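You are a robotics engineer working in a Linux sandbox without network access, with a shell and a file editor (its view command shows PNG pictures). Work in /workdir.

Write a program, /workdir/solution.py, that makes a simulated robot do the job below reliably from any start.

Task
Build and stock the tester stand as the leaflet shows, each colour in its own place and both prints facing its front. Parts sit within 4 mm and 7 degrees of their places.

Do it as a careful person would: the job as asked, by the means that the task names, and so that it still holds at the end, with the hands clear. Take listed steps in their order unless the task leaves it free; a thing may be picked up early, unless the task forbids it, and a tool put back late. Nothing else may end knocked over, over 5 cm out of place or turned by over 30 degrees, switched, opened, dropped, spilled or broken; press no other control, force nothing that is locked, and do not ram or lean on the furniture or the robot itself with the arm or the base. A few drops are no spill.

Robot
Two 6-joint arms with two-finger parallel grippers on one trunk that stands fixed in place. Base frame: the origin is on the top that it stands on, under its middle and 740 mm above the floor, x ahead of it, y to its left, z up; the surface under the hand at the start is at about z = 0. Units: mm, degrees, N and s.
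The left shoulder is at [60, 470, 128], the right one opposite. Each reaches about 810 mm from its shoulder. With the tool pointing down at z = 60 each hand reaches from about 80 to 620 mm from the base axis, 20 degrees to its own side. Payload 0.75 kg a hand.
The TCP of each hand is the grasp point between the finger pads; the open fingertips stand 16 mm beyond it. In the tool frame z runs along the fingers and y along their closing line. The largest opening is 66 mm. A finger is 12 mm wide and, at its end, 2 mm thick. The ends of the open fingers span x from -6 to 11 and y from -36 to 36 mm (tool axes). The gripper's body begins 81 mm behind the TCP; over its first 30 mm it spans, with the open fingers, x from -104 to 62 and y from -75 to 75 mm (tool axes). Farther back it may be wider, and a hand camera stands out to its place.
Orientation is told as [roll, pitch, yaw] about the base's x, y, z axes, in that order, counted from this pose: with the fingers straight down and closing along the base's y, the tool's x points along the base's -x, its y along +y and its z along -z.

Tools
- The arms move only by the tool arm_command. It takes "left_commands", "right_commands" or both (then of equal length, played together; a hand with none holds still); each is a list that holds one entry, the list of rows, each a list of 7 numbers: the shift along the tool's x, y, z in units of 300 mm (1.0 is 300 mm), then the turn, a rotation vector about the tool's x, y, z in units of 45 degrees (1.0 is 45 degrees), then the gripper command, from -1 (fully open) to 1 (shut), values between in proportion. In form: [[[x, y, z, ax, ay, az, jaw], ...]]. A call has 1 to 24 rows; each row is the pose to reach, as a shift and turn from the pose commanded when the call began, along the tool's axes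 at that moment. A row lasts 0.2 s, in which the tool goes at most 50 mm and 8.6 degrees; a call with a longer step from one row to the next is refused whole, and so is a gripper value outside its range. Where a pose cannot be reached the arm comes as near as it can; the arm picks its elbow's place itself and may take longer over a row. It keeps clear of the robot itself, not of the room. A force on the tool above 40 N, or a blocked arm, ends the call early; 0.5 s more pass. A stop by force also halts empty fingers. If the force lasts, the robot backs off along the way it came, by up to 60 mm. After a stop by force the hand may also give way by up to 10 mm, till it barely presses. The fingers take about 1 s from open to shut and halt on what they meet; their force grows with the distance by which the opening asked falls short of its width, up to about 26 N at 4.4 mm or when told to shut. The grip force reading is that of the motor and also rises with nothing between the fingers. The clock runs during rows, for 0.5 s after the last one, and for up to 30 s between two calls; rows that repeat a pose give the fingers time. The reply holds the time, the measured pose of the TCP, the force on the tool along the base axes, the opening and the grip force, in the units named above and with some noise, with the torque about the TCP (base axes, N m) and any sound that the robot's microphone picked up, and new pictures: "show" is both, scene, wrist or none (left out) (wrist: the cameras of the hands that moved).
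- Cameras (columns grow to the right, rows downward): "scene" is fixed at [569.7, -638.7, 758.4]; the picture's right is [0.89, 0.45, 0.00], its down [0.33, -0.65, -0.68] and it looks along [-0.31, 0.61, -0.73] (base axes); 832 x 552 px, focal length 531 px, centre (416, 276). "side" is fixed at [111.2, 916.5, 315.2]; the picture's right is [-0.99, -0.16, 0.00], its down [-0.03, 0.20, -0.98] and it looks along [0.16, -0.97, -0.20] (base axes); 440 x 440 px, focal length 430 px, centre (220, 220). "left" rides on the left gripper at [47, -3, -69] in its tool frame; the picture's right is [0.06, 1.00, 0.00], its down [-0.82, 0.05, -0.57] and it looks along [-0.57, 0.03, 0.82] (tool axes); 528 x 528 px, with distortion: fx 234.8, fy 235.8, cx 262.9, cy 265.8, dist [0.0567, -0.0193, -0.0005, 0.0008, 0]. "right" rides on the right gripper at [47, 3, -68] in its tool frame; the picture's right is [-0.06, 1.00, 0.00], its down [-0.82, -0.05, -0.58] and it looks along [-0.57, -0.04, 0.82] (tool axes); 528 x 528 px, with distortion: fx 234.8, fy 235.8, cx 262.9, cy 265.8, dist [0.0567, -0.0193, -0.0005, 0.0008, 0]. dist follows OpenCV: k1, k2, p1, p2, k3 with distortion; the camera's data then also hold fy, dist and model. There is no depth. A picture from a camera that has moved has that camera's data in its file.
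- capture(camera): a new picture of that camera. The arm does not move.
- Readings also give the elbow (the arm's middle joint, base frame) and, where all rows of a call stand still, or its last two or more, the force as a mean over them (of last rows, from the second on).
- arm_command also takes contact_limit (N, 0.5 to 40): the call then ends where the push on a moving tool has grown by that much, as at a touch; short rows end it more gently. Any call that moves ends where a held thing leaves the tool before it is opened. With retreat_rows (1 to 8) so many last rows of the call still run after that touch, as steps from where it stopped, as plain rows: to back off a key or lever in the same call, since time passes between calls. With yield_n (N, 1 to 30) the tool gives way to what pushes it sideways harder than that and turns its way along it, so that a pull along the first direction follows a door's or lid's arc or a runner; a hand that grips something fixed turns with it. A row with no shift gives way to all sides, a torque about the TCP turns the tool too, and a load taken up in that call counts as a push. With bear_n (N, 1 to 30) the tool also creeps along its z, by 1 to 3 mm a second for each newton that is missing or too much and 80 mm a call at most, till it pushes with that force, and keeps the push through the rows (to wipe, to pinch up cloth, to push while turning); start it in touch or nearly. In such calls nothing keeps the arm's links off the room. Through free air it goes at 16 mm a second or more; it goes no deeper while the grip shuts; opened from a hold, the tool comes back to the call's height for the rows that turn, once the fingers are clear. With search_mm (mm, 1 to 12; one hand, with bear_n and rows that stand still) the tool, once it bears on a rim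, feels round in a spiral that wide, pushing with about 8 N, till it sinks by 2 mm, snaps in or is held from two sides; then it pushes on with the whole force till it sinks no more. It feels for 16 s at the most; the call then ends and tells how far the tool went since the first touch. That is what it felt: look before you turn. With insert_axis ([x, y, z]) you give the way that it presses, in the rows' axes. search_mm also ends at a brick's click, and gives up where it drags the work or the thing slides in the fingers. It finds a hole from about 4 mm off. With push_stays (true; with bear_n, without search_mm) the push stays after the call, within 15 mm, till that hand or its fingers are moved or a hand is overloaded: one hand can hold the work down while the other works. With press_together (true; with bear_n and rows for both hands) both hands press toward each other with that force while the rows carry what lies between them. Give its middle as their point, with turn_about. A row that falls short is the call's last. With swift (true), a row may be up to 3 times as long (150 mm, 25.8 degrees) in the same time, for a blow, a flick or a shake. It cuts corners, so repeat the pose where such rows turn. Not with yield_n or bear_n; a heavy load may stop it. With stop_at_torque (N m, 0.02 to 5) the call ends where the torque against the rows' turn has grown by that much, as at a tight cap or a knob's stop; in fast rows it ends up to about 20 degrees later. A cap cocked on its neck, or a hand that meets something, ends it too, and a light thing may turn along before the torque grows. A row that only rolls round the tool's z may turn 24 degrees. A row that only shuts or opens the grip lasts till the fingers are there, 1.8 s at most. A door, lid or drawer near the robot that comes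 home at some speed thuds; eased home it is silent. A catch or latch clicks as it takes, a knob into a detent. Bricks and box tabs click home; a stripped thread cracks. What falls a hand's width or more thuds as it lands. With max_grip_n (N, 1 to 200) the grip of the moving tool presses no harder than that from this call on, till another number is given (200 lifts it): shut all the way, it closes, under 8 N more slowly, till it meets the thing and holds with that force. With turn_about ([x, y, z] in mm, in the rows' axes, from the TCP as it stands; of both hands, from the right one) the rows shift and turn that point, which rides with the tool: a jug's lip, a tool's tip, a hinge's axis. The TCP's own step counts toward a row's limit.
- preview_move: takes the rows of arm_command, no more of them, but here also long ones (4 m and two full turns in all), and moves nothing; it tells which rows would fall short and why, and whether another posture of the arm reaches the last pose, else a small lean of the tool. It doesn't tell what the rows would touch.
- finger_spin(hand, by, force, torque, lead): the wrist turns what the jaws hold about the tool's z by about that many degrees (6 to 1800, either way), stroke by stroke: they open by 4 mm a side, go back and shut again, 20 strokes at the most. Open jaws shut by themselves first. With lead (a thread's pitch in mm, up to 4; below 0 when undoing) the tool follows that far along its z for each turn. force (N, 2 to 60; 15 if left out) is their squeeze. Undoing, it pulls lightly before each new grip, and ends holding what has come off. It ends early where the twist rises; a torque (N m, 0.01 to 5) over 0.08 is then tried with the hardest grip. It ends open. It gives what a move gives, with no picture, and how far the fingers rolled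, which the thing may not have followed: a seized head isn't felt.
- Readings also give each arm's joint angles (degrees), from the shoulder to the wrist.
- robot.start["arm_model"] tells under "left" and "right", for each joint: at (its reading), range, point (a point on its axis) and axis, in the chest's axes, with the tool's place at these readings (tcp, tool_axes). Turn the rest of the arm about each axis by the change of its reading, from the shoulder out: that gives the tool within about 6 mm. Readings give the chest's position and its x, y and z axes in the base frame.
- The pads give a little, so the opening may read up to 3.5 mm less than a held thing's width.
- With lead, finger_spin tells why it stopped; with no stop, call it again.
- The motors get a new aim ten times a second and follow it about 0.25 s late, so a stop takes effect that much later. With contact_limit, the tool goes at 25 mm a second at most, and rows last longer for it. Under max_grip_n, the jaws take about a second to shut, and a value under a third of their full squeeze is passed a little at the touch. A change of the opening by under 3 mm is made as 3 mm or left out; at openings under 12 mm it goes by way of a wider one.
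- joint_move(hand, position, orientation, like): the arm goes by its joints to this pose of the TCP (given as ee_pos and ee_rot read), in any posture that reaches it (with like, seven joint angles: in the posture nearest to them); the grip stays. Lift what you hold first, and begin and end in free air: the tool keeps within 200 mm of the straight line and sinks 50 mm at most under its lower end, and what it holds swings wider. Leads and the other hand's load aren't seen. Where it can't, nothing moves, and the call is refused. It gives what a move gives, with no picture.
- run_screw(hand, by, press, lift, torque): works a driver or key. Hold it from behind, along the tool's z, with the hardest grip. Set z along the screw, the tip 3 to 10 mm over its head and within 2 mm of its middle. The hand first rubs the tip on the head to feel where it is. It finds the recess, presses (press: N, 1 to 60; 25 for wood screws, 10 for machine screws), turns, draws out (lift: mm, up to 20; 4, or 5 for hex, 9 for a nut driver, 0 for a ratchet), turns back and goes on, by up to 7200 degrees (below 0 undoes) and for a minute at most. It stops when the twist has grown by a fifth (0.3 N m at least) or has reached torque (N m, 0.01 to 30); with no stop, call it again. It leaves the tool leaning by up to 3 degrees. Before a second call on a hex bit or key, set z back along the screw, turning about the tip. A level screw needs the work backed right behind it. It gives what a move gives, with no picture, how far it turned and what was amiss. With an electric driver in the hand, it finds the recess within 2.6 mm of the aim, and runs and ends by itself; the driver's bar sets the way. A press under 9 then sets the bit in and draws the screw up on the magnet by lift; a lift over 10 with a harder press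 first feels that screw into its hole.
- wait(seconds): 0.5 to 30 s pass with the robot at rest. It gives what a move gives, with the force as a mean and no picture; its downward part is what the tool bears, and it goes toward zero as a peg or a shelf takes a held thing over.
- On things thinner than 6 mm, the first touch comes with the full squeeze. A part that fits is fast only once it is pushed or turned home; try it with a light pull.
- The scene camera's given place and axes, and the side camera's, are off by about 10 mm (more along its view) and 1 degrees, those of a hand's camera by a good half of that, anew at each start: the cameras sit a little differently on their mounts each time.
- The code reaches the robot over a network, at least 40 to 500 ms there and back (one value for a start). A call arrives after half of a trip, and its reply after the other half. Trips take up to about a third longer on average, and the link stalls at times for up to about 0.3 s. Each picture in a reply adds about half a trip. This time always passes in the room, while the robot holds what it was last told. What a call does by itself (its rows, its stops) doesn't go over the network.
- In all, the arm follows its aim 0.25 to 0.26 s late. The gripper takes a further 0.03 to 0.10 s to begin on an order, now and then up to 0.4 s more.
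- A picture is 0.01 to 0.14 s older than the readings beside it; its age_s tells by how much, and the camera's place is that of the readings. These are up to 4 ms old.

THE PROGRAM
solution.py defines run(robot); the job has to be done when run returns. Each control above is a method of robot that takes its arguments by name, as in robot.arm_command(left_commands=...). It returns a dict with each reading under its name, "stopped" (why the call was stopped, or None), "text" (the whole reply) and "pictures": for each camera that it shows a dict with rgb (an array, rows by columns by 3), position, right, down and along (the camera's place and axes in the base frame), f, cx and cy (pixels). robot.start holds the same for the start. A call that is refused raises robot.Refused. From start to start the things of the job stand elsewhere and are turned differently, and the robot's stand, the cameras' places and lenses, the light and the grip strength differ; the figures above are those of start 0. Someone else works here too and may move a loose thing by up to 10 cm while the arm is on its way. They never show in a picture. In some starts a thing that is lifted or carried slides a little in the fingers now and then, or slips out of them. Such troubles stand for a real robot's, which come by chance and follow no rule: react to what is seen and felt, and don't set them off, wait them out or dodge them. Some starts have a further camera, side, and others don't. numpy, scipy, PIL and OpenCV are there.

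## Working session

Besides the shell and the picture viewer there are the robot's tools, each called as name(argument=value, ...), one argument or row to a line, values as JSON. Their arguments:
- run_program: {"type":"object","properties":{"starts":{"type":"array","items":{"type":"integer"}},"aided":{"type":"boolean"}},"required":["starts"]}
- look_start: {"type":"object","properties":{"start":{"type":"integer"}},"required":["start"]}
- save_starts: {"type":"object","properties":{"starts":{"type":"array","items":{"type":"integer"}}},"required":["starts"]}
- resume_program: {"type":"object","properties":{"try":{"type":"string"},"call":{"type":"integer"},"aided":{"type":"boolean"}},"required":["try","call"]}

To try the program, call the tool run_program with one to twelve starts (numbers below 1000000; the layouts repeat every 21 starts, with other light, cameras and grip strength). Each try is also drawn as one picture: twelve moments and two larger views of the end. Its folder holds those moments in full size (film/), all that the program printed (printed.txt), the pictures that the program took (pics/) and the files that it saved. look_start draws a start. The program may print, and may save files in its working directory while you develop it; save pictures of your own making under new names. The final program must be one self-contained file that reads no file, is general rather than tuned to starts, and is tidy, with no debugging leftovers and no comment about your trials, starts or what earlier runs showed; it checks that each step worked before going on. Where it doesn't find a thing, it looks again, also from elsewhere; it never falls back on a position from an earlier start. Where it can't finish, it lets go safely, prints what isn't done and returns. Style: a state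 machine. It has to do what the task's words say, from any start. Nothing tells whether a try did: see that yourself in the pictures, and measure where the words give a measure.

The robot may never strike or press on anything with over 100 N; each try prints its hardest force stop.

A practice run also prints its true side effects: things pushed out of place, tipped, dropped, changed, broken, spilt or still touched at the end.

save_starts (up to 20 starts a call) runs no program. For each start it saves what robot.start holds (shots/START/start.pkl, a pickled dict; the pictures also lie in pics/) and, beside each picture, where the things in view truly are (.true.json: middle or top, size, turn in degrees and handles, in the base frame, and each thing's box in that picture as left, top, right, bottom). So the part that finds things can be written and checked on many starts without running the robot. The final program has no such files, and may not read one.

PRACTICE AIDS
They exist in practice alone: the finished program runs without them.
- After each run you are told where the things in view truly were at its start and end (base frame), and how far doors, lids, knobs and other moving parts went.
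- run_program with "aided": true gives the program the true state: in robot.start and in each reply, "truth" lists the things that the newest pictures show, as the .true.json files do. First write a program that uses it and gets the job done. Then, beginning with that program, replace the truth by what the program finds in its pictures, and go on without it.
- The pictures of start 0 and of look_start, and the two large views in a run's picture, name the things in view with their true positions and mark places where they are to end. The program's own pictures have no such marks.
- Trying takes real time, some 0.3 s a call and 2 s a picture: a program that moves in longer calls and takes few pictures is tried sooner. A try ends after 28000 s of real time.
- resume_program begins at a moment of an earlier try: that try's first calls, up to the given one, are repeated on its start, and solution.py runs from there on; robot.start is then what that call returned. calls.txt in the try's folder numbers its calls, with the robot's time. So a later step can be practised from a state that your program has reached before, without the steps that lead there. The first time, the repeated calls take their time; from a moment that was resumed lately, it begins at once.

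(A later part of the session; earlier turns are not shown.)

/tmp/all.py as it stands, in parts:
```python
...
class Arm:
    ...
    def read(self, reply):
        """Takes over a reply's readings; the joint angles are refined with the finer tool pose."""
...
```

```bash
cd /workdir && cat > dev/wrap.py <<'E'
import tokenize,io,glob,ast,sys
W=120
def once(s,skip):
    L=s.splitlines()
    toks=list(tokenize.generate_tokens(io.StringIO(s).readline))
    stack=[];cands={}
    for i,t in enumerate(toks):
        if t.type==tokenize.OP and t.string in '([{': stack.append(t.end[1])
        elif t.type==tokenize.OP and t.string in ')]}': stack.pop()
        elif stack and len(L[t.start[0]-1])>W:
            n=toks[i+1]
            if t.string==',' and n.start[0]==t.start[0] and n.string not in ')]': cands.setdefault(t.start[0],[]).append((len(stack),1,t.end[1],stack[-1]))
            elif t.string in('for','if','else','and','or','+','*','@') and toks[i-1].end[0]==t.start[0] and toks[i-1].end[1]<t.start[1] and toks[i-1].string!=',':
                cands.setdefault(t.start[0],[]).append((len(stack),{'for':0,'if':0.5,'or':0.6,'and':0.7}.get(t.string,2),t.start[1]-1,stack[-1]))
    for k,l in enumerate(L,1):
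        if len(l)>W and l not in skip:
            ok=[c for c in cands.get(k,[]) if c[2]<=W and c[3]+len(l[c[2]:].strip())<=W and c[3]<72]
            if not ok: skip.add(l);continue
            c=min(ok,key=lambda c:(c[0],c[1],abs(c[2]-90)))
            L[k-1:k]=[l[:c[2]].rstrip(),' '*c[3]+l[c[2]:].strip()]
            return '\n'.join(L)+'\n',True
    return s,False
for f in sorted(glob.glob('dev/src/*.py')):
    s0=s=open(f).read();skip=set();go=True
    while go: s,go=once(s,skip)
    assert ast.dump(ast.parse(s))==ast.dump(ast.parse(s0))
    open(f,'w').write(s)
E
python dev/wrap.py; diff -r dev/src_034 dev/src | grep '^>' | cut -c2-; echo ------; for f in dev/src/*.py; do awk -v f=$(basename $f .py) 'length>120 {print substr(f,1,2)":"NR": "$0}' $f; done
```

```text
             nearest = np.clip(-way[:, :2] @ start[:2] / norm(way[:, :2]) ** 2, np.maximum(enter, 0),
                               np.minimum(leave, 1))
         axes = np.stack([waist[..., 2], waist[..., 1], waist[..., 1], forearm[..., 0], rolled[..., 1], hand[..., 0]],
                         -2)
         self.read(self.robot.joint_move(hand=self.name, position=tool[:3, 3].tolist(),
                                         orientation=orientation.tolist()))
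         self.play(list(np.linspace(self.aim, aim, max(rows, len(self._rows_between(self.aim, aim, 10))) + 1)[1:])
                   + [aim] * 2)
                  sum(found.in_view.sum() for found in finds),
                  shares @ (strength / (strength + 3) * np.exp(-0.5 * misses ** 2)))
     shifts = np.stack(np.meshgrid(np.arange(-16, 17, 1.5), np.arange(-16, 17, 1.5), np.arange(-28, 29, 2)),
                       -1).reshape(-1, 3)
         return [(0, end)] + [(abs(step) @ [1, 1, 2], via)
                              for step, via in zip(steps[usable], q[usable]) if is_clear(end, via)]
         return shift(*end * half.max()) @ turn(*np.cross(UP, end)
                                                * rise / (2 * half.max()) / DEG) @ shift(*-end * half.max())
                              for side in (90, -90) for spin in (0, 90, 180, 270)
                              for x in ((-19, 19) if spin % 180 else (0,))
                              for tilt in ((-20, 0, 20) if x else (-40, -33, -25, -10, 10, 25, 33, 40))],
                   is_shallow=True))
                                for azimuth in (90, -90) for x in (0, -31, 31) for tilt in range(-30, 31, 10)],
                   is_shallow=True))
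              Hold(19, 5, 4, [(shift(z=z) @ turn(z=side) @ turn(y=90) @ pinch((0, 0, -1), azimuth, tilt),
                               20 + abs(z - 37) / 5 + tilt_cost(tilt))
                              for side in symmetries for azimuth in (0, 180) for z in (37, 15, 59)
                              for tilt in (-25, 0, 20)]))
         radials = [np.array([np.cos(bearing + side * opening), np.sin(bearing + side * opening), 0])
                    for side in (-1, 1)]
         astray = [shift(x=-side * overhang) @ self.cocked(side, self.depth) for side in (-1, 1)
                   for overhang in (2, 7, 13)]
             *(Part(colour + " balm pot", POT, colour=colour, seat=shift(x, POT_Y, POT_FLOOR))
               for colour, x in zip(pot_colours, POT_X)),
     scores = np.array([cv2.filter2D(evidence.astype(np.float32), -1,
                                     inside(apply(turn(z=-yaw), around)).astype(np.float32),
         evidence = np.clip(np.minimum(np.log(ratio[..., 2] / ratio[..., 0]) - 0.25, ratio[..., 1] - 0.7) * 8,
                            -1, 1) * valid
     return max([fit(slide, 0) for slide in (0, -3, 3, 6, 9, 12)]
                + [fit(0, side * pivot) for pivot in pivots for side in (-1, 1)], key=merit)
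             groups.append((index, own, np.array([sightings[k][0].q for k in own]), seen,
                            inv(np.linalg.cholesky(noise))))
     first = np.r_[np.concatenate([arm.calibration / Arm.CALIBRATION_SPREAD for arm in arms]),
                   plinth[:2, 3], yaw_of(plinth)]
     ring = np.round(2 * radius / cell
                     * np.array([(np.cos(a), np.sin(a)) for a in np.arange(12) * np.pi / 6])).astype(int)
     views = sorted(views,
                    key=lambda view: -view.colours_at(corners)[1].mean() / norm(view.camera[:3, 3] - place[:3, 3]))
         return match_edges(view, view.camera, model, guess, leeway(view.camera, guess, mm, degrees, (1, 0.25)),
                            reaches, occluders)
     first = max((fit(view, guess, mm, degrees, reaches) for view in views[:2] for guess in guesses),
                 key=lambda match: match.clarity)
         points = apply(place,
                        [(x, -2, card.kind.height * share) for x in range(-70, 71, 20) for share in (0.6, 0.75, 0.9)])
         seen = [tints[valid, 1]
                 for tints, valid in (view.tints_at(points, occluders) for view in facing) if valid.any()]
     return clearest(fit_standing(views, Part("deck", DECK).edges, [shift(z=REST_HEIGHT) @ guess],
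                                  6, 3, occluders, (12, 8, 5, 3, 2))
     return clearest(fit_standing(views, model, [guess @ planar(0, y, yaw) for y in (0, 14, -14)],
                                  12, 5, occluders, (20, 12, 7, 4, 2))
     paper, paper_valid = view.tints_at(shifts
                                        + np.vstack([on_plan(along, (62, 75)), on_plan((-132, 132), (-50, 0, 20, 40)),
     scores = ((likeness(PRINT_TINT, 0.3)(bar) * bar_valid).mean(1)
               * (likeness(PAPER_TINT, 0.25)(paper) * paper_valid).mean(1))
     matches = [match_edges(view, view.camera, leaflet_edges, guess, leeway(view.camera, guess, 8, 3, (1, 0.25)),
                            (6, 4, 3, 2, 2))
     return clearest(fit_standing(views, pot.edges, [guess], 5, 0.1, occluders)
                     for guess in spots(evidence, grid, 20, 2, occluders))
         place, clarity = fit_standing(views, lipstick.edges, [guess @ turn(z=yaw) for yaw in (0, 30, 60)],
                                       5, 15, occluders)
         return [([block(19, 19, 0, 18)], darkness),
                 ([block(19, 19, 20, 74)], likeness(LIPSTICK_TINTS[part.colour], 0.25))]
     return np.vstack([inside, outside]), np.r_[np.full(len(inside), 1 / len(inside)),
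                                                np.full(len(outside), -1 / len(outside))]
         self.grid = np.array([ground_grid(*area, z, self.voxel)
                               for z in np.arange(0, min(2 * self.size + 50, 170), self.voxel)])
             result = result * np.maximum(map_coordinates(evidence, np.moveaxis(voxels, 1, 0)[::-1], order=1) @ weights,
                                          0.01)
         poses = about(self.zones[0][0][0].place[:3, 3], Rotation.from_euler("xyz", angles, degrees=True).as_matrix(),
                       positions)
             if all(np.min([solid.distance(skin) for solid in kind.solids], 0).max() > 6 + self.size / 12
                    for skin in skins):
         self.fixtures = {"robot": POST + bases, "beyond": BEYOND, "unseen parts": UNSEEN_PARTS,
                          "leaflet": UNSEEN_LEAFLET}
             tools = self.free(arm,
                               viewpoints(arm, (x, y, 0), (340,), attitudes((-30, 0, 30), (0,), (-20, -10, 0, 10, 20))))
         tools = self.free(arm, viewpoints(arm, body.place[:3, 3], distances,
                                           attitudes(range(-180, 180, 30), (-45, -30, -10))))
     stations = np.array([tools, shift(z=rise) @ place @ part.kind.entering(grips) @ grips,
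                          shift(z=-4) @ tools, tools @ shift(z=-backing)])
         excess = [45 - q[..., 2].min(0), 35 - q[..., 4].min(0), abs(q[0, :, 5]) - 150,
                   3 * (q[0, :, 1] - 61), 6 * (5 - room)]
         costs[usable] = np.where(room > -0.6, ((np.maximum(0, excess) / 12) ** 2).sum(0) + (q[0, :, 3] / 45) ** 2,
                                  np.inf)
     going = arm.joints(np.array([shift(z=lift_for(cell, part, start)) @ start @ grip,
                                  hover_pose(part.kind, transfer.goal, grip)]))
     matches = [match_edges(view, mount, arm.held.edges, inv(pads @ shift(x, 0, z) @ turn(y=pivot) @ shift(*-PINCH)),
                            covariance, (6, 4, 3, 2))
     hovers = cell.free(arm, np.array([shift(*spot[:3, 3] - foot + 25 * UP) @ tool
                                       for spot in free_spots(cell, part, foot)]), 5)
     if match.clarity < CLEAR or match.count < 16 or (part.kind is LIPSTICK
                                                      and not shows_cap(view, part, match.place, occluders)):
 SURVEY_SPOTS = dict(right=[(400, -130), (440, -270), (420, -420), (280, -400), (260, -250),
                            (240, -90), (80, -110), (60, -270)],
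             match = match_edges(view, view.camera, model, part.place, covariance, reaches,
                                 self.cell.obstacles(arm, (part,)))
         self.is_grip_sure = (part.place[2, 2] > 0.999
                              or isinstance(part.kind, Card)) and not self.transfer.hold.is_shallow
         hidden = [solid for part in cell.parts if part.socket is None and part is not arm.held
                   for solid in part.solids()]
         costs = [leaving_costs(cell, arm, part, cell.plinth @ socket, arm.grip[None], transfer.hold)[0]
                  for socket in sockets]
             hover = arm.tool(arm.raised_by_shoulder(arm.joints(shift(z=part.kind.depth - 1) @ self.mouth @ arm.grip),
                                                     foot, 8))
         match = match_edges(view, view.camera, deck.edges, plinth @ deck.socket,
                             spread((1.0, 0.7, 0.5), (0.5, 0.3, 0.4)),
                             (6, 4, 3, 2, 2),
                             [solid for part in self.cell.parts if part is not deck for solid in part.solids()])
         nominal = min((deck.seat @ turn(z=angle) for angle in DECK.symmetries),
                       key=lambda seat: abs(seat - deck.socket).sum())
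         if not self.read_seat(itertools.chain(cell.side_views(arm, part, 3), cell.side_views(cell.other(arm), part, 2)),
                               socket):
         views = cell.views_around(apply(cell.plinth, (0, 0, 50)), 2, (260, 310),
                                   yaw_of(cell.plinth) + np.array([60, 120, 90, 20, 160]), (-40, -25))
                 self.check_seat(min(cell.arms, key=lambda arm: norm(arm.chain.shoulder - part.place[:3, 3])),
                                 part.socket)
------
30:145:         """Nudges the joints till the point and the tool's turn are near the goal, with tolerances along the frame's axes.
30:182:         """Lowers a point of the tool frame while friction holds all other joints still, which keeps it on a sure arc."""
45:69:     """Joint waypoints from one end to the other that keep clear: straight on, or by way of raised and drawn-in postures."""
50:277:         return [(np.eye(4), spread((0.8, 0.5, 0.8), (1.5, 0.4, 0.3)))] + [(offset, spread((3, 0.5, 1), (1.5, 1, 0.3))) for offset in astray]
60:59:     """How the held part sits in the hand. It may have slid down, or turned round the pads at a touch; a card also by its weight."""
70:142:                 if len(views) < count and arm.held is None and arm.reaches(viewpoints(arm, target, distances, orientations)).any():
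70:152:         """Yields pictures of the part from aslant, where heights show; each from another side, the clearest side first."""
80:41:     """One trip of a part: how awkward it is, the arm, its hold and grip, and the goal; its socket if that is in the stand."""
80:115:     # A lipstick or a pot that lies is better stood up first, since the hand that has picked it up sees little of the stand.
80:256:     """Whether the lipstick's colour shows there, since the deck's holes and its neighbours have edges much like its own."""
90:193:         """The place of the lost part if it is near this spot. One that has fallen is looked at again from right above."""
```

```bash
cd /workdir && sed -n 122,142p dev/src/10_geometry.py; echo ...; sed -n 26,42p dev/src/20_chain.py; echo ...; sed -n 238,276p dev/src/40_view.py; echo ...; sed -n 66,72p dev/src/45_room.py; echo ...; cat dev/src/60_find.py
```

```text
        else:
            excess = abs(local) - self.half
        return norm(np.maximum(excess, 0)) + np.minimum(excess.max(-1), 0)

    def hides(self, eye, points, grow=0.0):
        """Which of the points the solid hides from the eye."""
        start = self.local(eye)
        way = self.local(points) - start
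        way = np.where(abs(way) < 1e-9, 1e-9, way)
        a, b = (-self.half - grow - start) / way, (self.half + grow - start) / way
        enter, leave = np.minimum(a, b).max(-1), np.maximum(a, b).min(-1)
        result = (enter < leave) & (enter < 1) & (leave > 0)
        if self.is_round:
            nearest = np.clip(-way[:, :2] @ start[:2] / norm(way[:, :2]) ** 2, np.maximum(enter, 0),
                              np.minimum(leave, 1))
            result &= norm(start[:2] + nearest[:, None] * way[:, :2]) < self.half[0] + grow
        return result

    def surface(self, step):
        """Points all over the solid's surface."""
        axes = [np.linspace(-h, h, int(np.ceil(2 * h / step)) + 1) for h in self.half]
...
        """The joints' axes, a point on each, and the tool's pose."""
        q = np.asarray(q)
        waist = axis_turns(2, q[..., 0])
        forearm = waist @ axis_turns(1, q[..., 1] + q[..., 2] - np.pi / 2)
        rolled = forearm @ axis_turns(0, q[..., 3])
        hand = rolled @ axis_turns(1, q[..., 4])
        elbow = self.shoulder + waist @ axis_turns(1, q[..., 1]) @ self.upper
        wrist = elbow + forearm[..., 0] * self.forearm
        tool = np.tile(np.eye(4), q.shape[:-1] + (1, 1))
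        tool[..., :3, :3] = hand @ axis_turns(0, q[..., 5]) @ self.WRIST_TO_TOOL
        tool[..., :3, 3] = wrist + hand[..., 0] * self.hand
        axes = np.stack([waist[..., 2], waist[..., 1], waist[..., 1], forearm[..., 0], rolled[..., 1], hand[..., 0]],
                        -2)
        shoulder = np.broadcast_to(self.shoulder, elbow.shape)
        return axes, np.stack([shoulder, shoulder, elbow, wrist, wrist, wrist], -2), tool

    def forward(self, q):
...
        trust = worth * np.clip((strength - 1.2) / 3, 0, 1) / 0.8 ** 2
        for _ in range(4):
            rows = np.vstack([found.system(place) for found in finds])
            system, misses = rows[:, :6], rows[:, 6]
            weights = trust / (1 + (misses / max(0.5, reach / 5)) ** 2) / max(1, reach / 4)
            information = prior + system.T @ (system * weights[:, None])
            pull = system.T @ (weights * misses) - prior @ untwist(inv(guess) @ place)
            place = place @ twist(np.linalg.solve(information, pull))
    shares = worth / max(worth.sum(), 1e-9)
    return Match(place, inv(information), shares @ ((strength > 2) & (abs(misses) < 1.2)),
                 sum(found.in_view.sum() for found in finds),
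                 shares @ (strength / (strength + 3) * np.exp(-0.5 * misses ** 2)))


def match_edges(view, camera, model, guess, covariance, reaches, occluders=(), start=None):
    return match_in_views([(view, camera)], model, guess, covariance, reaches, occluders, start)


def finger_edges(gap):
    lines = (((8.8, -0.45, 14), (-1.4, 0, 15.1), (0, 0, -1), 1.5), ((-1.4, 0, 15.1), (-22.4, 5.8, -42), (1, 0, 0), 2),
             ((8.9, 2.3, 13.9), (16.5, 19.6, -25), (-1, -1, 0), 2))
    return np.vstack([line_edge(*(np.array([start, end, inward]) + np.outer([1, 1, 0], [0, gap / 2, 0])) * [1, side, 1],
                                DARK, step=step) for side in (-1, 1) for start, end, inward, step in lines])


def find_mount(view):
    """Where the camera truly sits on the hand, from the outline of the fingers; None if they do not show well."""
    view.usable[:] = 1
    edges, tool = finger_edges(view.gap), inv(view.arm.rough_mount)
    normals = project_edges(view, tool, edges)[1]
    shifts = np.stack(np.meshgrid(np.arange(-16, 17, 1.5), np.arange(-16, 17, 1.5), np.arange(-28, 29, 2)),
                      -1).reshape(-1, 3)
    pixels = view.project(apply(tool, edges[::3, :3]) + shifts[:, None])
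    outside, inside = (np.log(view.sample(pixels + way * normals[::3])[0].sum(-1) + 30) for way in (-4, 4))
    start = shift(*shifts[np.clip(outside - inside, -0.3, 0.6).mean(1).argmax()]) @ tool
    match = match_edges(view, np.eye(4), lambda eye: edges, tool, moved(spread((6, 6, 12), 0.6), inv(tool)),
                        (10, 7, 5, 3, 2, 2), start=start)
    return inv(match.place) if match.support > 0.75 else None
...


def plan_path(arm, ends, skin, solids, wanted):
    """Joint waypoints from one end to the other that keep clear: straight on, or by way of raised and drawn-in postures."""
    levers = np.array([700, 700, 500, 250, 250, 130])
    goal = ends[1]
    room = np.minimum(arm_clearance(arm, ends, skin, solids) - 1.5, wanted)
...

# ---------------------------------------------------------------- finding things

def best_placements(evidence, grid, inside, yaws, count):
    """Slides a shape over a map of evidence for and against it; `inside` weighs points of the shape's frame."""
    cell = grid[0, 1, 0] - grid[0, 0, 0]
    reach = int(160 / cell) * cell
    around = ground_grid((-reach, reach + 1), (-reach, reach + 1), 0, cell)
    scores = np.array([cv2.filter2D(evidence.astype(np.float32), -1,
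                                    inside(apply(turn(z=-yaw), around)).astype(np.float32),
                                    borderType=cv2.BORDER_CONSTANT) for yaw in yaws])
    found = []
    for _ in range(count):
        k, row, column = np.unravel_index(scores.argmax(), scores.shape)
        found.append(planar(*grid[row, column, :2], yaws[k]))
        near = abs((yaws - yaws[k] + 90) % 180 - 90) < 25
        scores[near[:, None, None] & (norm(grid - grid[row, column]) < 35)] = -np.inf
    return found


def rectangle(width, depth, border):
    def inside(points):
        excess = np.maximum(abs(points[..., 0]) - width / 2, abs(points[..., 1]) - depth / 2)
        return np.where(excess < 0, 1.0, np.where(excess < border, -1.0, 0.0))
    return inside


def leeway(camera, place, mm, degrees, slack):
    """The covariance of a thing that stands on the table, seen by a camera whose own pose is a little off."""
    level = moved(spread((mm, mm, 0.01), (0.01, 0.01, degrees)), pose(place[:3, :3].T))
    return level + moved(spread(*slack), inv(place) @ camera)


def find_plinth(view, occluders=()):
    """Searches the whole view for the plinth, though the hand may be tilted well off its reading."""
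    grid = ground_grid((20, 560), (-280, 320), PLINTH_TOP, 4)
    wrist = apply(view.arm.tool(view.q), (0, 0, -view.arm.chain.hand))
    for roll, pitch in sorted(itertools.product((0, -5, 5, -10, 10), repeat=2), key=norm)[:13]:
        camera = shift(*wrist) @ turn(roll, pitch) @ shift(*-wrist) @ view.camera
        colours, valid = view.colours_at(grid, camera)
        ratio = (colours + 2) / view.table
        evidence = np.clip(np.minimum(np.log(ratio[..., 2] / ratio[..., 0]) - 0.25, ratio[..., 1] - 0.7) * 8,
                           -1, 1) * valid
        matches = []
        for guess in best_placements(evidence, grid, rectangle(232, 154, 20), np.arange(0, 180, 5), 2):
            covariance = leeway(camera, guess, 15, 6, (10, 5))
            rough = match_edges(view, camera, plinth_outline, guess, covariance, (30, 20, 14, 9, 6), occluders).place
            for flip in (turn(), turn(z=180)):
                matches.append(match_edges(view, camera, plinth_edges, guess @ flip, moved(covariance, flip),
                                           (10, 7, 5, 3, 2, 2), occluders, start=rough @ flip))
        best = max(matches, key=lambda match: match.support * min(match.count, 250))
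        if best.support > 0.88 and best.count > 150:
            best.place = view.camera @ inv(camera) @ best.place
            return best
    return None


def find_in_hand(view, arm, has_touched):
    """How the held part sits in the hand. It may have slid down, or turned round the pads at a touch; a card also by its weight."""
    part, mount, pads = arm.held, arm.mount(), apply(arm.grip, PINCH)
    is_card = isinstance(part.kind, Card)
    if is_card:
        view.unmask_bright()

    def fit(slide, pivot):
        grip = shift(z=slide) @ arm.grip @ shift(*PINCH) @ turn(y=pivot) @ shift(*-PINCH)
        covariance = (moved(spread((0.7, 0.15, 0.7), (0.5, 1.5 if pivot else 0.5, 0.4)), grip @ shift(*PINCH))
                      + moved(spread(0.15, 0.1), grip @ mount) + spread((0, 0, 0 if pivot else 1), 0))
        return match_edges(view, mount, part.edges, inv(grip), covariance, (4, 3, 2))

    def merit(match):
        rise = (apply(arm.grip @ match.place, pads) - pads)[2]
        pivot = norm(untwist(arm.grip @ match.place)[3:]) / DEG
        return match.clarity - 0.004 * abs(rise) - 0.03 * max(rise - 2, 0) - 0.01 * pivot

    pivots = part.kind.pivots if has_touched or is_card else ()
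    return max([fit(slide, 0) for slide in (0, -3, 3, 6, 9, 12)]
               + [fit(0, side * pivot) for pivot in pivots for side in (-1, 1)], key=merit)


def calibrate(arms, sightings, plinth):
    """Finds the arms' joint errors, their cameras' mounts and the plinth's place from views of the plinth.

    A sighting is a view, the plinth's pose in its camera's frame and the covariance of that pose.
    Returns the plinth's place and how badly each sighting fits, in standard deviations.
    """
    size = len(Arm.CALIBRATION_SPREAD)
    groups = []
    for index, arm in enumerate(arms):
        own = [k for k, sighting in enumerate(sightings) if sighting[0].arm is arm]
        if own:
            seen = np.array([sightings[k][1] for k in own])
            noise = [sightings[k][2] + moved(spread(0.25, 0.05), inv(sightings[k][1])) for k in own]
            groups.append((index, own, np.array([sightings[k][0].q for k in own]), seen,
                           inv(np.linalg.cholesky(noise))))

    def misses(unknowns):
        result = np.zeros((len(sightings), 6))
        for index, own, q, seen, whiten in groups:
            calibration = unknowns[index * size:(index + 1) * size] * Arm.CALIBRATION_SPREAD
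            cameras = arms[index].tool(q, calibration) @ arms[index].mount(calibration)
            result[own] = (whiten @ untwist(inv(cameras @ seen) @ planar(*unknowns[-3:]))[..., None])[..., 0]
        return result

    def residuals(unknowns):
        result = misses(unknowns)
        return np.r_[(result / (1 + (result ** 2).mean(1, keepdims=True) / 4) ** 0.25).ravel(), unknowns[:-3]]

    first = np.r_[np.concatenate([arm.calibration / Arm.CALIBRATION_SPREAD for arm in arms]),
                  plinth[:2, 3], yaw_of(plinth)]
    unknowns = least_squares(residuals, first, method="lm").x
    for index, arm in enumerate(arms):
        arm.calibration = unknowns[index * size:(index + 1) * size] * Arm.CALIBRATION_SPREAD
    return planar(*unknowns[-3:]), norm(misses(unknowns)) / np.sqrt(6)
```

```bash
cd /workdir && cat dev/src/65_survey.py; sed -n 1,100p dev/src/67_fallen.py
```

```text
# ---------------------------------------------------------------- finding the kit in several views

TABLE = ((-70, 640), (-560, 430))
CLEAR = 0.44
LIPSTICK_TINTS = dict(beige=(-0.03, 0.05, 0.04), pink=(0.0, 0.42, 0.52), orange=(-0.43, 0.63, -0.33),
                      red=(-0.68, 1.0, 0.35), purple=(-0.52, 0.38, 0.92), brown=(-0.9, 0.2, 0.1))
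POT_TINTS = dict(green=(-0.16, -0.62, -0.06), yellow=(0.0, -0.05, -0.58), blue=(-0.1, -0.58, 0.7))
DECK_TINT, RACK_TINT = (-0.14, 0.56, 0.54), (-0.18, -0.22, 0.38)
PRINT_TINT, PAPER_TINT, SHADE_TINT = (-0.35, 0.62, 0.48), (0.15, -0.17, 0.26), (-1.5, 0, 0.2)


def tint_distance(tints, reference):
    return norm((tints - reference) * [0.45, 1, 1])


def likeness(reference, width=0.18):
    return lambda tints: np.exp(-0.5 * (tint_distance(tints, reference) / width) ** 2)


def darkness(tints):
    return np.clip((-tints[..., 0] - 0.35) / 0.5, 0, 1)


def evidence_maps(views, grid, judges, occluders):
    """For each judge, what the views together say of each grid point, from 0 to 1; nearer views count for more."""
    totals, weights = np.zeros((len(judges),) + grid.shape[:-1]), np.full(grid.shape[:-1], 0.25)
    for view in views:
        distance = norm(grid - view.camera[:3, 3])
        near = distance < 600
        if near.any():
            tints, valid = view.tints_at(grid[near], occluders)
            near[near] = valid
            worth = (300 / np.maximum(distance[near], 200)) ** 2
            totals[:, near] += worth * np.array([judge(tints[valid]) for judge in judges])
            weights[near] += worth
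    return totals / weights


def spots(evidence, grid, radius, count, occluders):
    """The places of the most distinct round patches of evidence that lie clear of the solids."""
    cell = grid[0, 1, 0] - grid[0, 0, 0]
    smooth = cv2.GaussianBlur(evidence, (0, 0), 0.5 * radius / cell)
    ring = np.round(2 * radius / cell
                    * np.array([(np.cos(a), np.sin(a)) for a in np.arange(12) * np.pi / 6])).astype(int)
    scores = smooth - np.sort([np.roll(smooth, step, (0, 1)) for step in ring], 0)[-4:].mean(0)
    for solid in occluders:
        scores[solid.distance(grid) < radius] = 0
    found = []
    while len(found) < count and scores.max() > 0.02:
        point = grid[np.unravel_index(scores.argmax(), scores.shape)]
        found.append(planar(*point[:2]))
        scores[norm(grid - point) < 2 * radius] = 0
    return found


def best_views(views, model, place, occluders, count):
    """The views that show most of the model's edges, and show them largest."""
    def worth(view):
        camera = view.camera
        edges = visible_edges(model, camera, place, occluders)
        valid = view.colours_at(apply(place, edges[:, :3]), camera)[1] if len(edges) else np.zeros(0)
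        share = valid.sum() / len(model(apply(inv(place), camera[:3, 3])))
        return (share > 0.4) * share ** 2 / max(norm(camera[:3, 3] - place[:3, 3]), 200)
    corners = apply(place, model(np.array([0, 0, 300.0]))[::7, :3])
    views = sorted(views,
                   key=lambda view: -view.colours_at(corners)[1].mean() / norm(view.camera[:3, 3] - place[:3, 3]))
    rated = sorted(((worth(view), view) for view in views[:2 * count + 2]), key=lambda pair: -pair[0])
    return [view for value, view in rated[:count] if value > 0.35 * rated[0][0]]


def fit_standing(views, model, guesses, mm, degrees, occluders, reaches=(8, 5, 3, 2)):
    """Fits a thing that stands level to the best of the views. Returns its place and how clearly it shows there."""
    def fit(view, guess, mm, degrees, reaches):
        return match_edges(view, view.camera, model, guess, leeway(view.camera, guess, mm, degrees, (1, 0.25)),
                           reaches, occluders)

    views = best_views(views, model, guesses[0], occluders, 4)
    if not views:
        return guesses[0], 0.0
    height = guesses[0][2, 3]
    first = max((fit(view, guess, mm, degrees, reaches) for view in views[:2] for guess in guesses),
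                key=lambda match: match.clarity)
    place = levelled(first.place, height)
    matches = [fit(view, place, 1.5, degrees / 3, (4, 3, 2)) for view in views]
    clarities = np.array([match.clarity for match in matches])
    mean = np.average([untwist(inv(place) @ match.place) for match in matches], 0, clarities ** 3 + 1e-9)
    return levelled(place @ twist(mean), height), clarities.mean()


def stocked_rack_edges(eye):
    members = [(Part(name, kind), RACK_PLACES[name]) for name, kind in RACK_KINDS.items()]
    edges = group_edges(eye, rack_edges(eye), members, RACK_KINDS.values())
    return edges[(edges[:, 2] > 18) | (edges[:, 9:12] == BLUISH).all(1)]


def clearest(fits):
    """The place of the clearest of these fits, if it is clear enough."""
    place, clarity = max(fits, key=lambda fit: fit[1], default=(None, 0))
    return place if clarity > CLEAR else None


def find_rack(views, occluders):
    grid = ground_grid(*TABLE, 16, 5)
    evidence = evidence_maps(views, grid, [likeness(RACK_TINT)], occluders)[0] - 0.15
    guess = best_placements(evidence, grid, rectangle(220, 195, 20), np.arange(0, 180, 5), 1)[0]
    return clearest(fit_standing(views, stocked_rack_edges, [guess @ planar(x, 0, yaw) for x in (0, 12, -12)], 10, 4,
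                                 occluders, (16, 10, 6, 3, 2)) for yaw in (0, 90, 180, 270))


def with_print_in_front(views, card, occluders):
    """The card's pose, turned round if need be so that its -y face is the printed one."""
    def redness(place):
        points = apply(place,
                       [(x, -2, card.kind.height * share) for x in range(-70, 71, 20) for share in (0.6, 0.75, 0.9)])
        facing = [view for view in views if apply(inv(place), view.camera[:3, 3])[1] < -60]
        seen = [tints[valid, 1]
                for tints, valid in (view.tints_at(points, occluders) for view in facing) if valid.any()]
        return np.median(np.concatenate(seen)) if seen else PRINT_TINT[1] / 3
    return max((card.place, card.place @ turn(z=180)), key=redness)


def find_deck(views, occluders, area):
    grid = ground_grid(*area, REST_HEIGHT + 6, 4)
    evidence = evidence_maps(views, grid, [likeness(DECK_TINT)], occluders)[0] - 0.15
    guesses = best_placements(evidence, grid, rectangle(232, 56, 12), np.arange(0, 180, 3), 2)
    return clearest(fit_standing(views, Part("deck", DECK).edges, [shift(z=REST_HEIGHT) @ guess],
                                 6, 3, occluders, (12, 8, 5, 3, 2))
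                    for guess in guesses)


def find_stand(views, model, occluders, area):
    """Searches for the plinth with all that already stands on it."""
    grid = ground_grid(*area, PLINTH_TOP, 4)
    evidence = evidence_maps(views, grid, [likeness(PAPER_TINT, 0.25), likeness(DECK_TINT)], occluders).sum(0) - 0.3
    guesses = best_placements(evidence, grid, rectangle(232, 154, 20), np.arange(0, 180, 5), 3)
    return clearest(fit_standing(views, model, [guess @ planar(0, y, yaw) for y in (0, 14, -14)],
                                 12, 5, occluders, (20, 12, 7, 4, 2))
                    for guess in guesses for yaw in (0, 180))


def on_plan(xs, ys):
    """Where places of the plinth are drawn on the leaflet."""
    return apply(PLAN_ON_LEAFLET, [(x, y, 0) for x in xs for y in ys])


def find_leaflet(view):
    """Looks for the red bar amid grey paper that the leaflet's view from above shows."""
    shifts = ground_grid((380, 620), (-260, 260), 0, 3).reshape(-1, 1, 3)
    along = np.linspace(-100, 100, 9)
    bar, bar_valid = view.tints_at(shifts + on_plan(along, (ROW_Y - 19, ROW_Y + 19)))
    paper, paper_valid = view.tints_at(shifts
                                       + np.vstack([on_plan(along, (62, 75)), on_plan((-132, 132), (-50, 0, 20, 40)),
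                                                           on_plan((-104, -34, 34, 104), (-25, -50))]))
    scores = ((likeness(PRINT_TINT, 0.3)(bar) * bar_valid).mean(1)
              * (likeness(PAPER_TINT, 0.25)(paper) * paper_valid).mean(1))
    pivot = shift(*on_plan([0], [0])[0])
    guesses = [shift(*shifts[scores.argmax(), 0]) @ pivot @ turn(z=yaw) @ inv(pivot) for yaw in (0, -3, 3, -6, 6)]
    matches = [match_edges(view, view.camera, leaflet_edges, guess, leeway(view.camera, guess, 8, 3, (1, 0.25)),
                           (6, 4, 3, 2, 2))
               for guess in guesses]
    return max(matches, key=lambda match: match.clarity)


def read_colours(view, leaflet, xs, y, references):
    """The names of the colours drawn at these places of the plinth, or None if they are not plain to see."""
    seen = [view.tints_at(apply(leaflet, on_plan((x - 3, x, x + 3), (y - 3, y, y + 3)))) for x in xs]
    if not all(valid.all() for _, valid in seen):
        return None
    tints = np.array([np.median(tints, 0) for tints, _ in seen])
    distances = tint_distance(tints[:, None], np.array(list(references.values())))
    rows, columns = linear_sum_assignment(distances)
    return [list(references)[column] for column in columns] if distances[rows, columns].max() < 0.45 else None


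def find_pot(views, pot, occluders, area):
    grid = ground_grid(*area, 25, 4)
    evidence = evidence_maps(views, grid, [likeness(POT_TINTS[pot.colour])], occluders)[0]
    return clearest(fit_standing(views, pot.edges, [guess], 5, 0.1, occluders)
                    for guess in spots(evidence, grid, 20, 2, occluders))


def lipstick_colour(views, place, occluders):
    """The name of the colour of the cap at this place, if it has one of the kit's."""
    points = apply(place, [(x, y, z) for x in (-3, 3) for y in (-3, 3) for z in (42, 52, 62, 70)])
    near = [view for view in views if norm(view.camera[:3, 3] - points[0]) < 500]
    seen = [tints[valid] for tints, valid in (view.tints_at(points, occluders) for view in near) if valid.any()]
    if not seen:
        return None
    distances = {name: tint_distance(np.median(np.vstack(seen), 0), tint) for name, tint in LIPSTICK_TINTS.items()}
    return min(distances, key=distances.get) if min(distances.values()) < 0.4 else None


def find_lipstick(views, lipstick, occluders, area):
    """Looks for a dark foot under a cap of the right colour."""
    grid = ground_grid(*area, 7, 3)
    foot = evidence_maps(views, grid, [darkness], occluders)[0]
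    cap = evidence_maps(views, grid + 55 * UP, [likeness(LIPSTICK_TINTS[lipstick.colour], 0.25)], occluders)[0]
    evidence = np.sqrt(cv2.GaussianBlur(foot, (0, 0), 2) * cap)
    for guess in spots(evidence, grid, 11, 8, occluders):
        place, clarity = fit_standing(views, lipstick.edges, [guess @ turn(z=yaw) for yaw in (0, 30, 60)],
                                      5, 15, occluders)
        if clarity > CLEAR + 0.03 and lipstick_colour(views, place, occluders) == lipstick.colour:
            return place
    return None


# ---------------------------------------------------------------- finding a part that lies anyhow

def colour_zones(part):
    """The part's pieces of one colour each, with the judge of that colour."""
    kind = part.kind
    if kind is LIPSTICK:
        return [([block(19, 19, 0, 18)], darkness),
                ([block(19, 19, 20, 74)], likeness(LIPSTICK_TINTS[part.colour], 0.25))]
    if kind is POT:
        return [([block(40, 40, 15, 28, is_round=True)], likeness(POT_TINTS[part.colour], 0.25)),
                ([block(40, 40, 0, 14, is_round=True)], likeness(PAPER_TINT, 0.25))]
    if isinstance(kind, Card):
        return [(kind.solids, lambda tints: np.maximum(likeness(PAPER_TINT)(tints), likeness(PRINT_TINT, 0.3)(tints)))]
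    return [(kind.solids, darkness if kind is PANEL else likeness(DECK_TINT, 0.25))]


def probes(solids, others):
    """Points just inside and just outside the edges of these solids, with weights for and against their colour."""
    def along_edges(solid, grow):
        half = np.maximum(solid.half + grow, 0.1)
        points = Solid(np.eye(4), half).surface(max(solid.half.max() / 5, 7))
        points = points[np.isclose(abs(points), half).sum(1) > 1]
        if solid.is_round:
            points[:, :2] *= half[0] / norm(points[:, :2])[:, None]
        return apply(solid.place, points)

    inside, outside = (np.vstack([along_edges(solid, grow) for solid in solids]) for grow in (-3, 4))
    outside = outside[np.min([solid.distance(outside) for solid in others], 0) > 3]
    return np.vstack([inside, outside]), np.r_[np.full(len(inside), 1 / len(inside)),
                                               np.full(len(outside), -1 / len(outside))]


def about(centre, rotations, positions):
    """Poses that have these rotations and put the centre at these positions."""
    poses = np.tile(np.eye(4), (len(positions), 1, 1))
    poses[:, :3, :3] = rotations
    poses[:, :3, 3] = positions - rotations @ centre
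    return poses


class ColourVolume:
    """Where in space the views show a part's colours."""

    def __init__(self, views, part, occluders, area):
        self.part, self.zones, self.size = part, colour_zones(part), part.kind.solids[0].half.max()
        self.voxel = max(3.0, self.size / 20)
        self.grid = np.array([ground_grid(*area, z, self.voxel)
                              for z in np.arange(0, min(2 * self.size + 50, 170), self.voxel)])
        self.evidence = evidence_maps(views, self.grid, [judge for _, judge in self.zones],
                                      [solid.at(shift(z=-4)) for solid in occluders])
        self.probes = [probes(solids, part.kind.solids) for solids, _ in self.zones]
        self.random = np.random.default_rng(0)

    def merits(self, poses):
        """For each pose, from 0 to 1, how well the part fills its colours there and no more than these."""
        result = 1.0
        for evidence, (points, weights) in zip(self.evidence, self.probes):
            voxels = (poses[:, :3, :3] @ points.T + (poses[:, :3, 3] - self.grid[0, 0, 0])[..., None]) / self.voxel
            result = result * np.maximum(map_coordinates(evidence, np.moveaxis(voxels, 1, 0)[::-1], order=1) @ weights,
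                                         0.01)
        return result ** (1 / len(self.zones))

    def climbed(self, poses, mm):
        """The poses, each bettered by a few random steps of about this length."""
        centre = self.part.kind.solids[0].place[:3, 3]
        for _ in range(3):
            trials = np.repeat(poses, 12, 0)
            steps = self.random.normal(size=(2, len(trials), 3)) * mm * (np.arange(len(trials)) % 12 > 0)[:, None]
            trials = about(centre, Rotation.from_rotvec(steps[0] / self.size).as_matrix() @ trials[:, :3, :3],
                           trials[:, :3, :3] @ centre + trials[:, :3, 3] + steps[1])
            poses = trials[self.merits(trials).reshape(-1, 12).argmax(1) + 12 * np.arange(len(poses))]
        return poses

    def likely_poses(self, count):
        """The best poses that differ clearly from each other."""
        kind, evidence = self.part.kind, self.evidence[0]
        chances = (evidence - gaussian_filter(evidence, 0.6 * self.size / self.voxel)).clip(0).ravel() ** 2 + 1e-12
        positions = self.grid.reshape(-1, 3)[self.random.choice(len(chances), 12000, p=chances / chances.sum())]
        angles = self.random.uniform(-180, 180, (len(positions), 3))
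        angles[::2, :2] = np.round(angles[::2, :2] / 90) * 90
        poses = about(self.zones[0][0][0].place[:3, 3], Rotation.from_euler("xyz", angles, degrees=True).as_matrix(),
                      positions)
        for kept, mm in ((400, 0.15 * self.size), (150, 4), (60, 2), (60, 1)):
            poses = self.climbed(poses[np.argsort(-self.merits(poses))[:kept]], mm)
        distinct = []
        for place in poses[np.argsort(-self.merits(poses))]:
            skins = [apply(inv(other) @ place, kind.skin) for other in distinct]
            if all(np.min([solid.distance(skin) for solid in kind.solids], 0).max() > 6 + self.size / 12
                   for skin in skins):
                distinct.append(place)
        return distinct[:count]


def fit_jointly(views, part, guess, covariance, occluders):
    """Fits the part to several views at once. Returns its place and how clearly it shows there."""
    sights = [(view, view.camera) for view in views]
    place = match_in_views(sights, part.edges, guess, covariance, (8, 5, 4, 3, 3), occluders).place
    return place, np.mean([match_edges(view, camera, part.edges, place, leeway(camera, place, 0.5, 0.5, (1, 0.25)),
```

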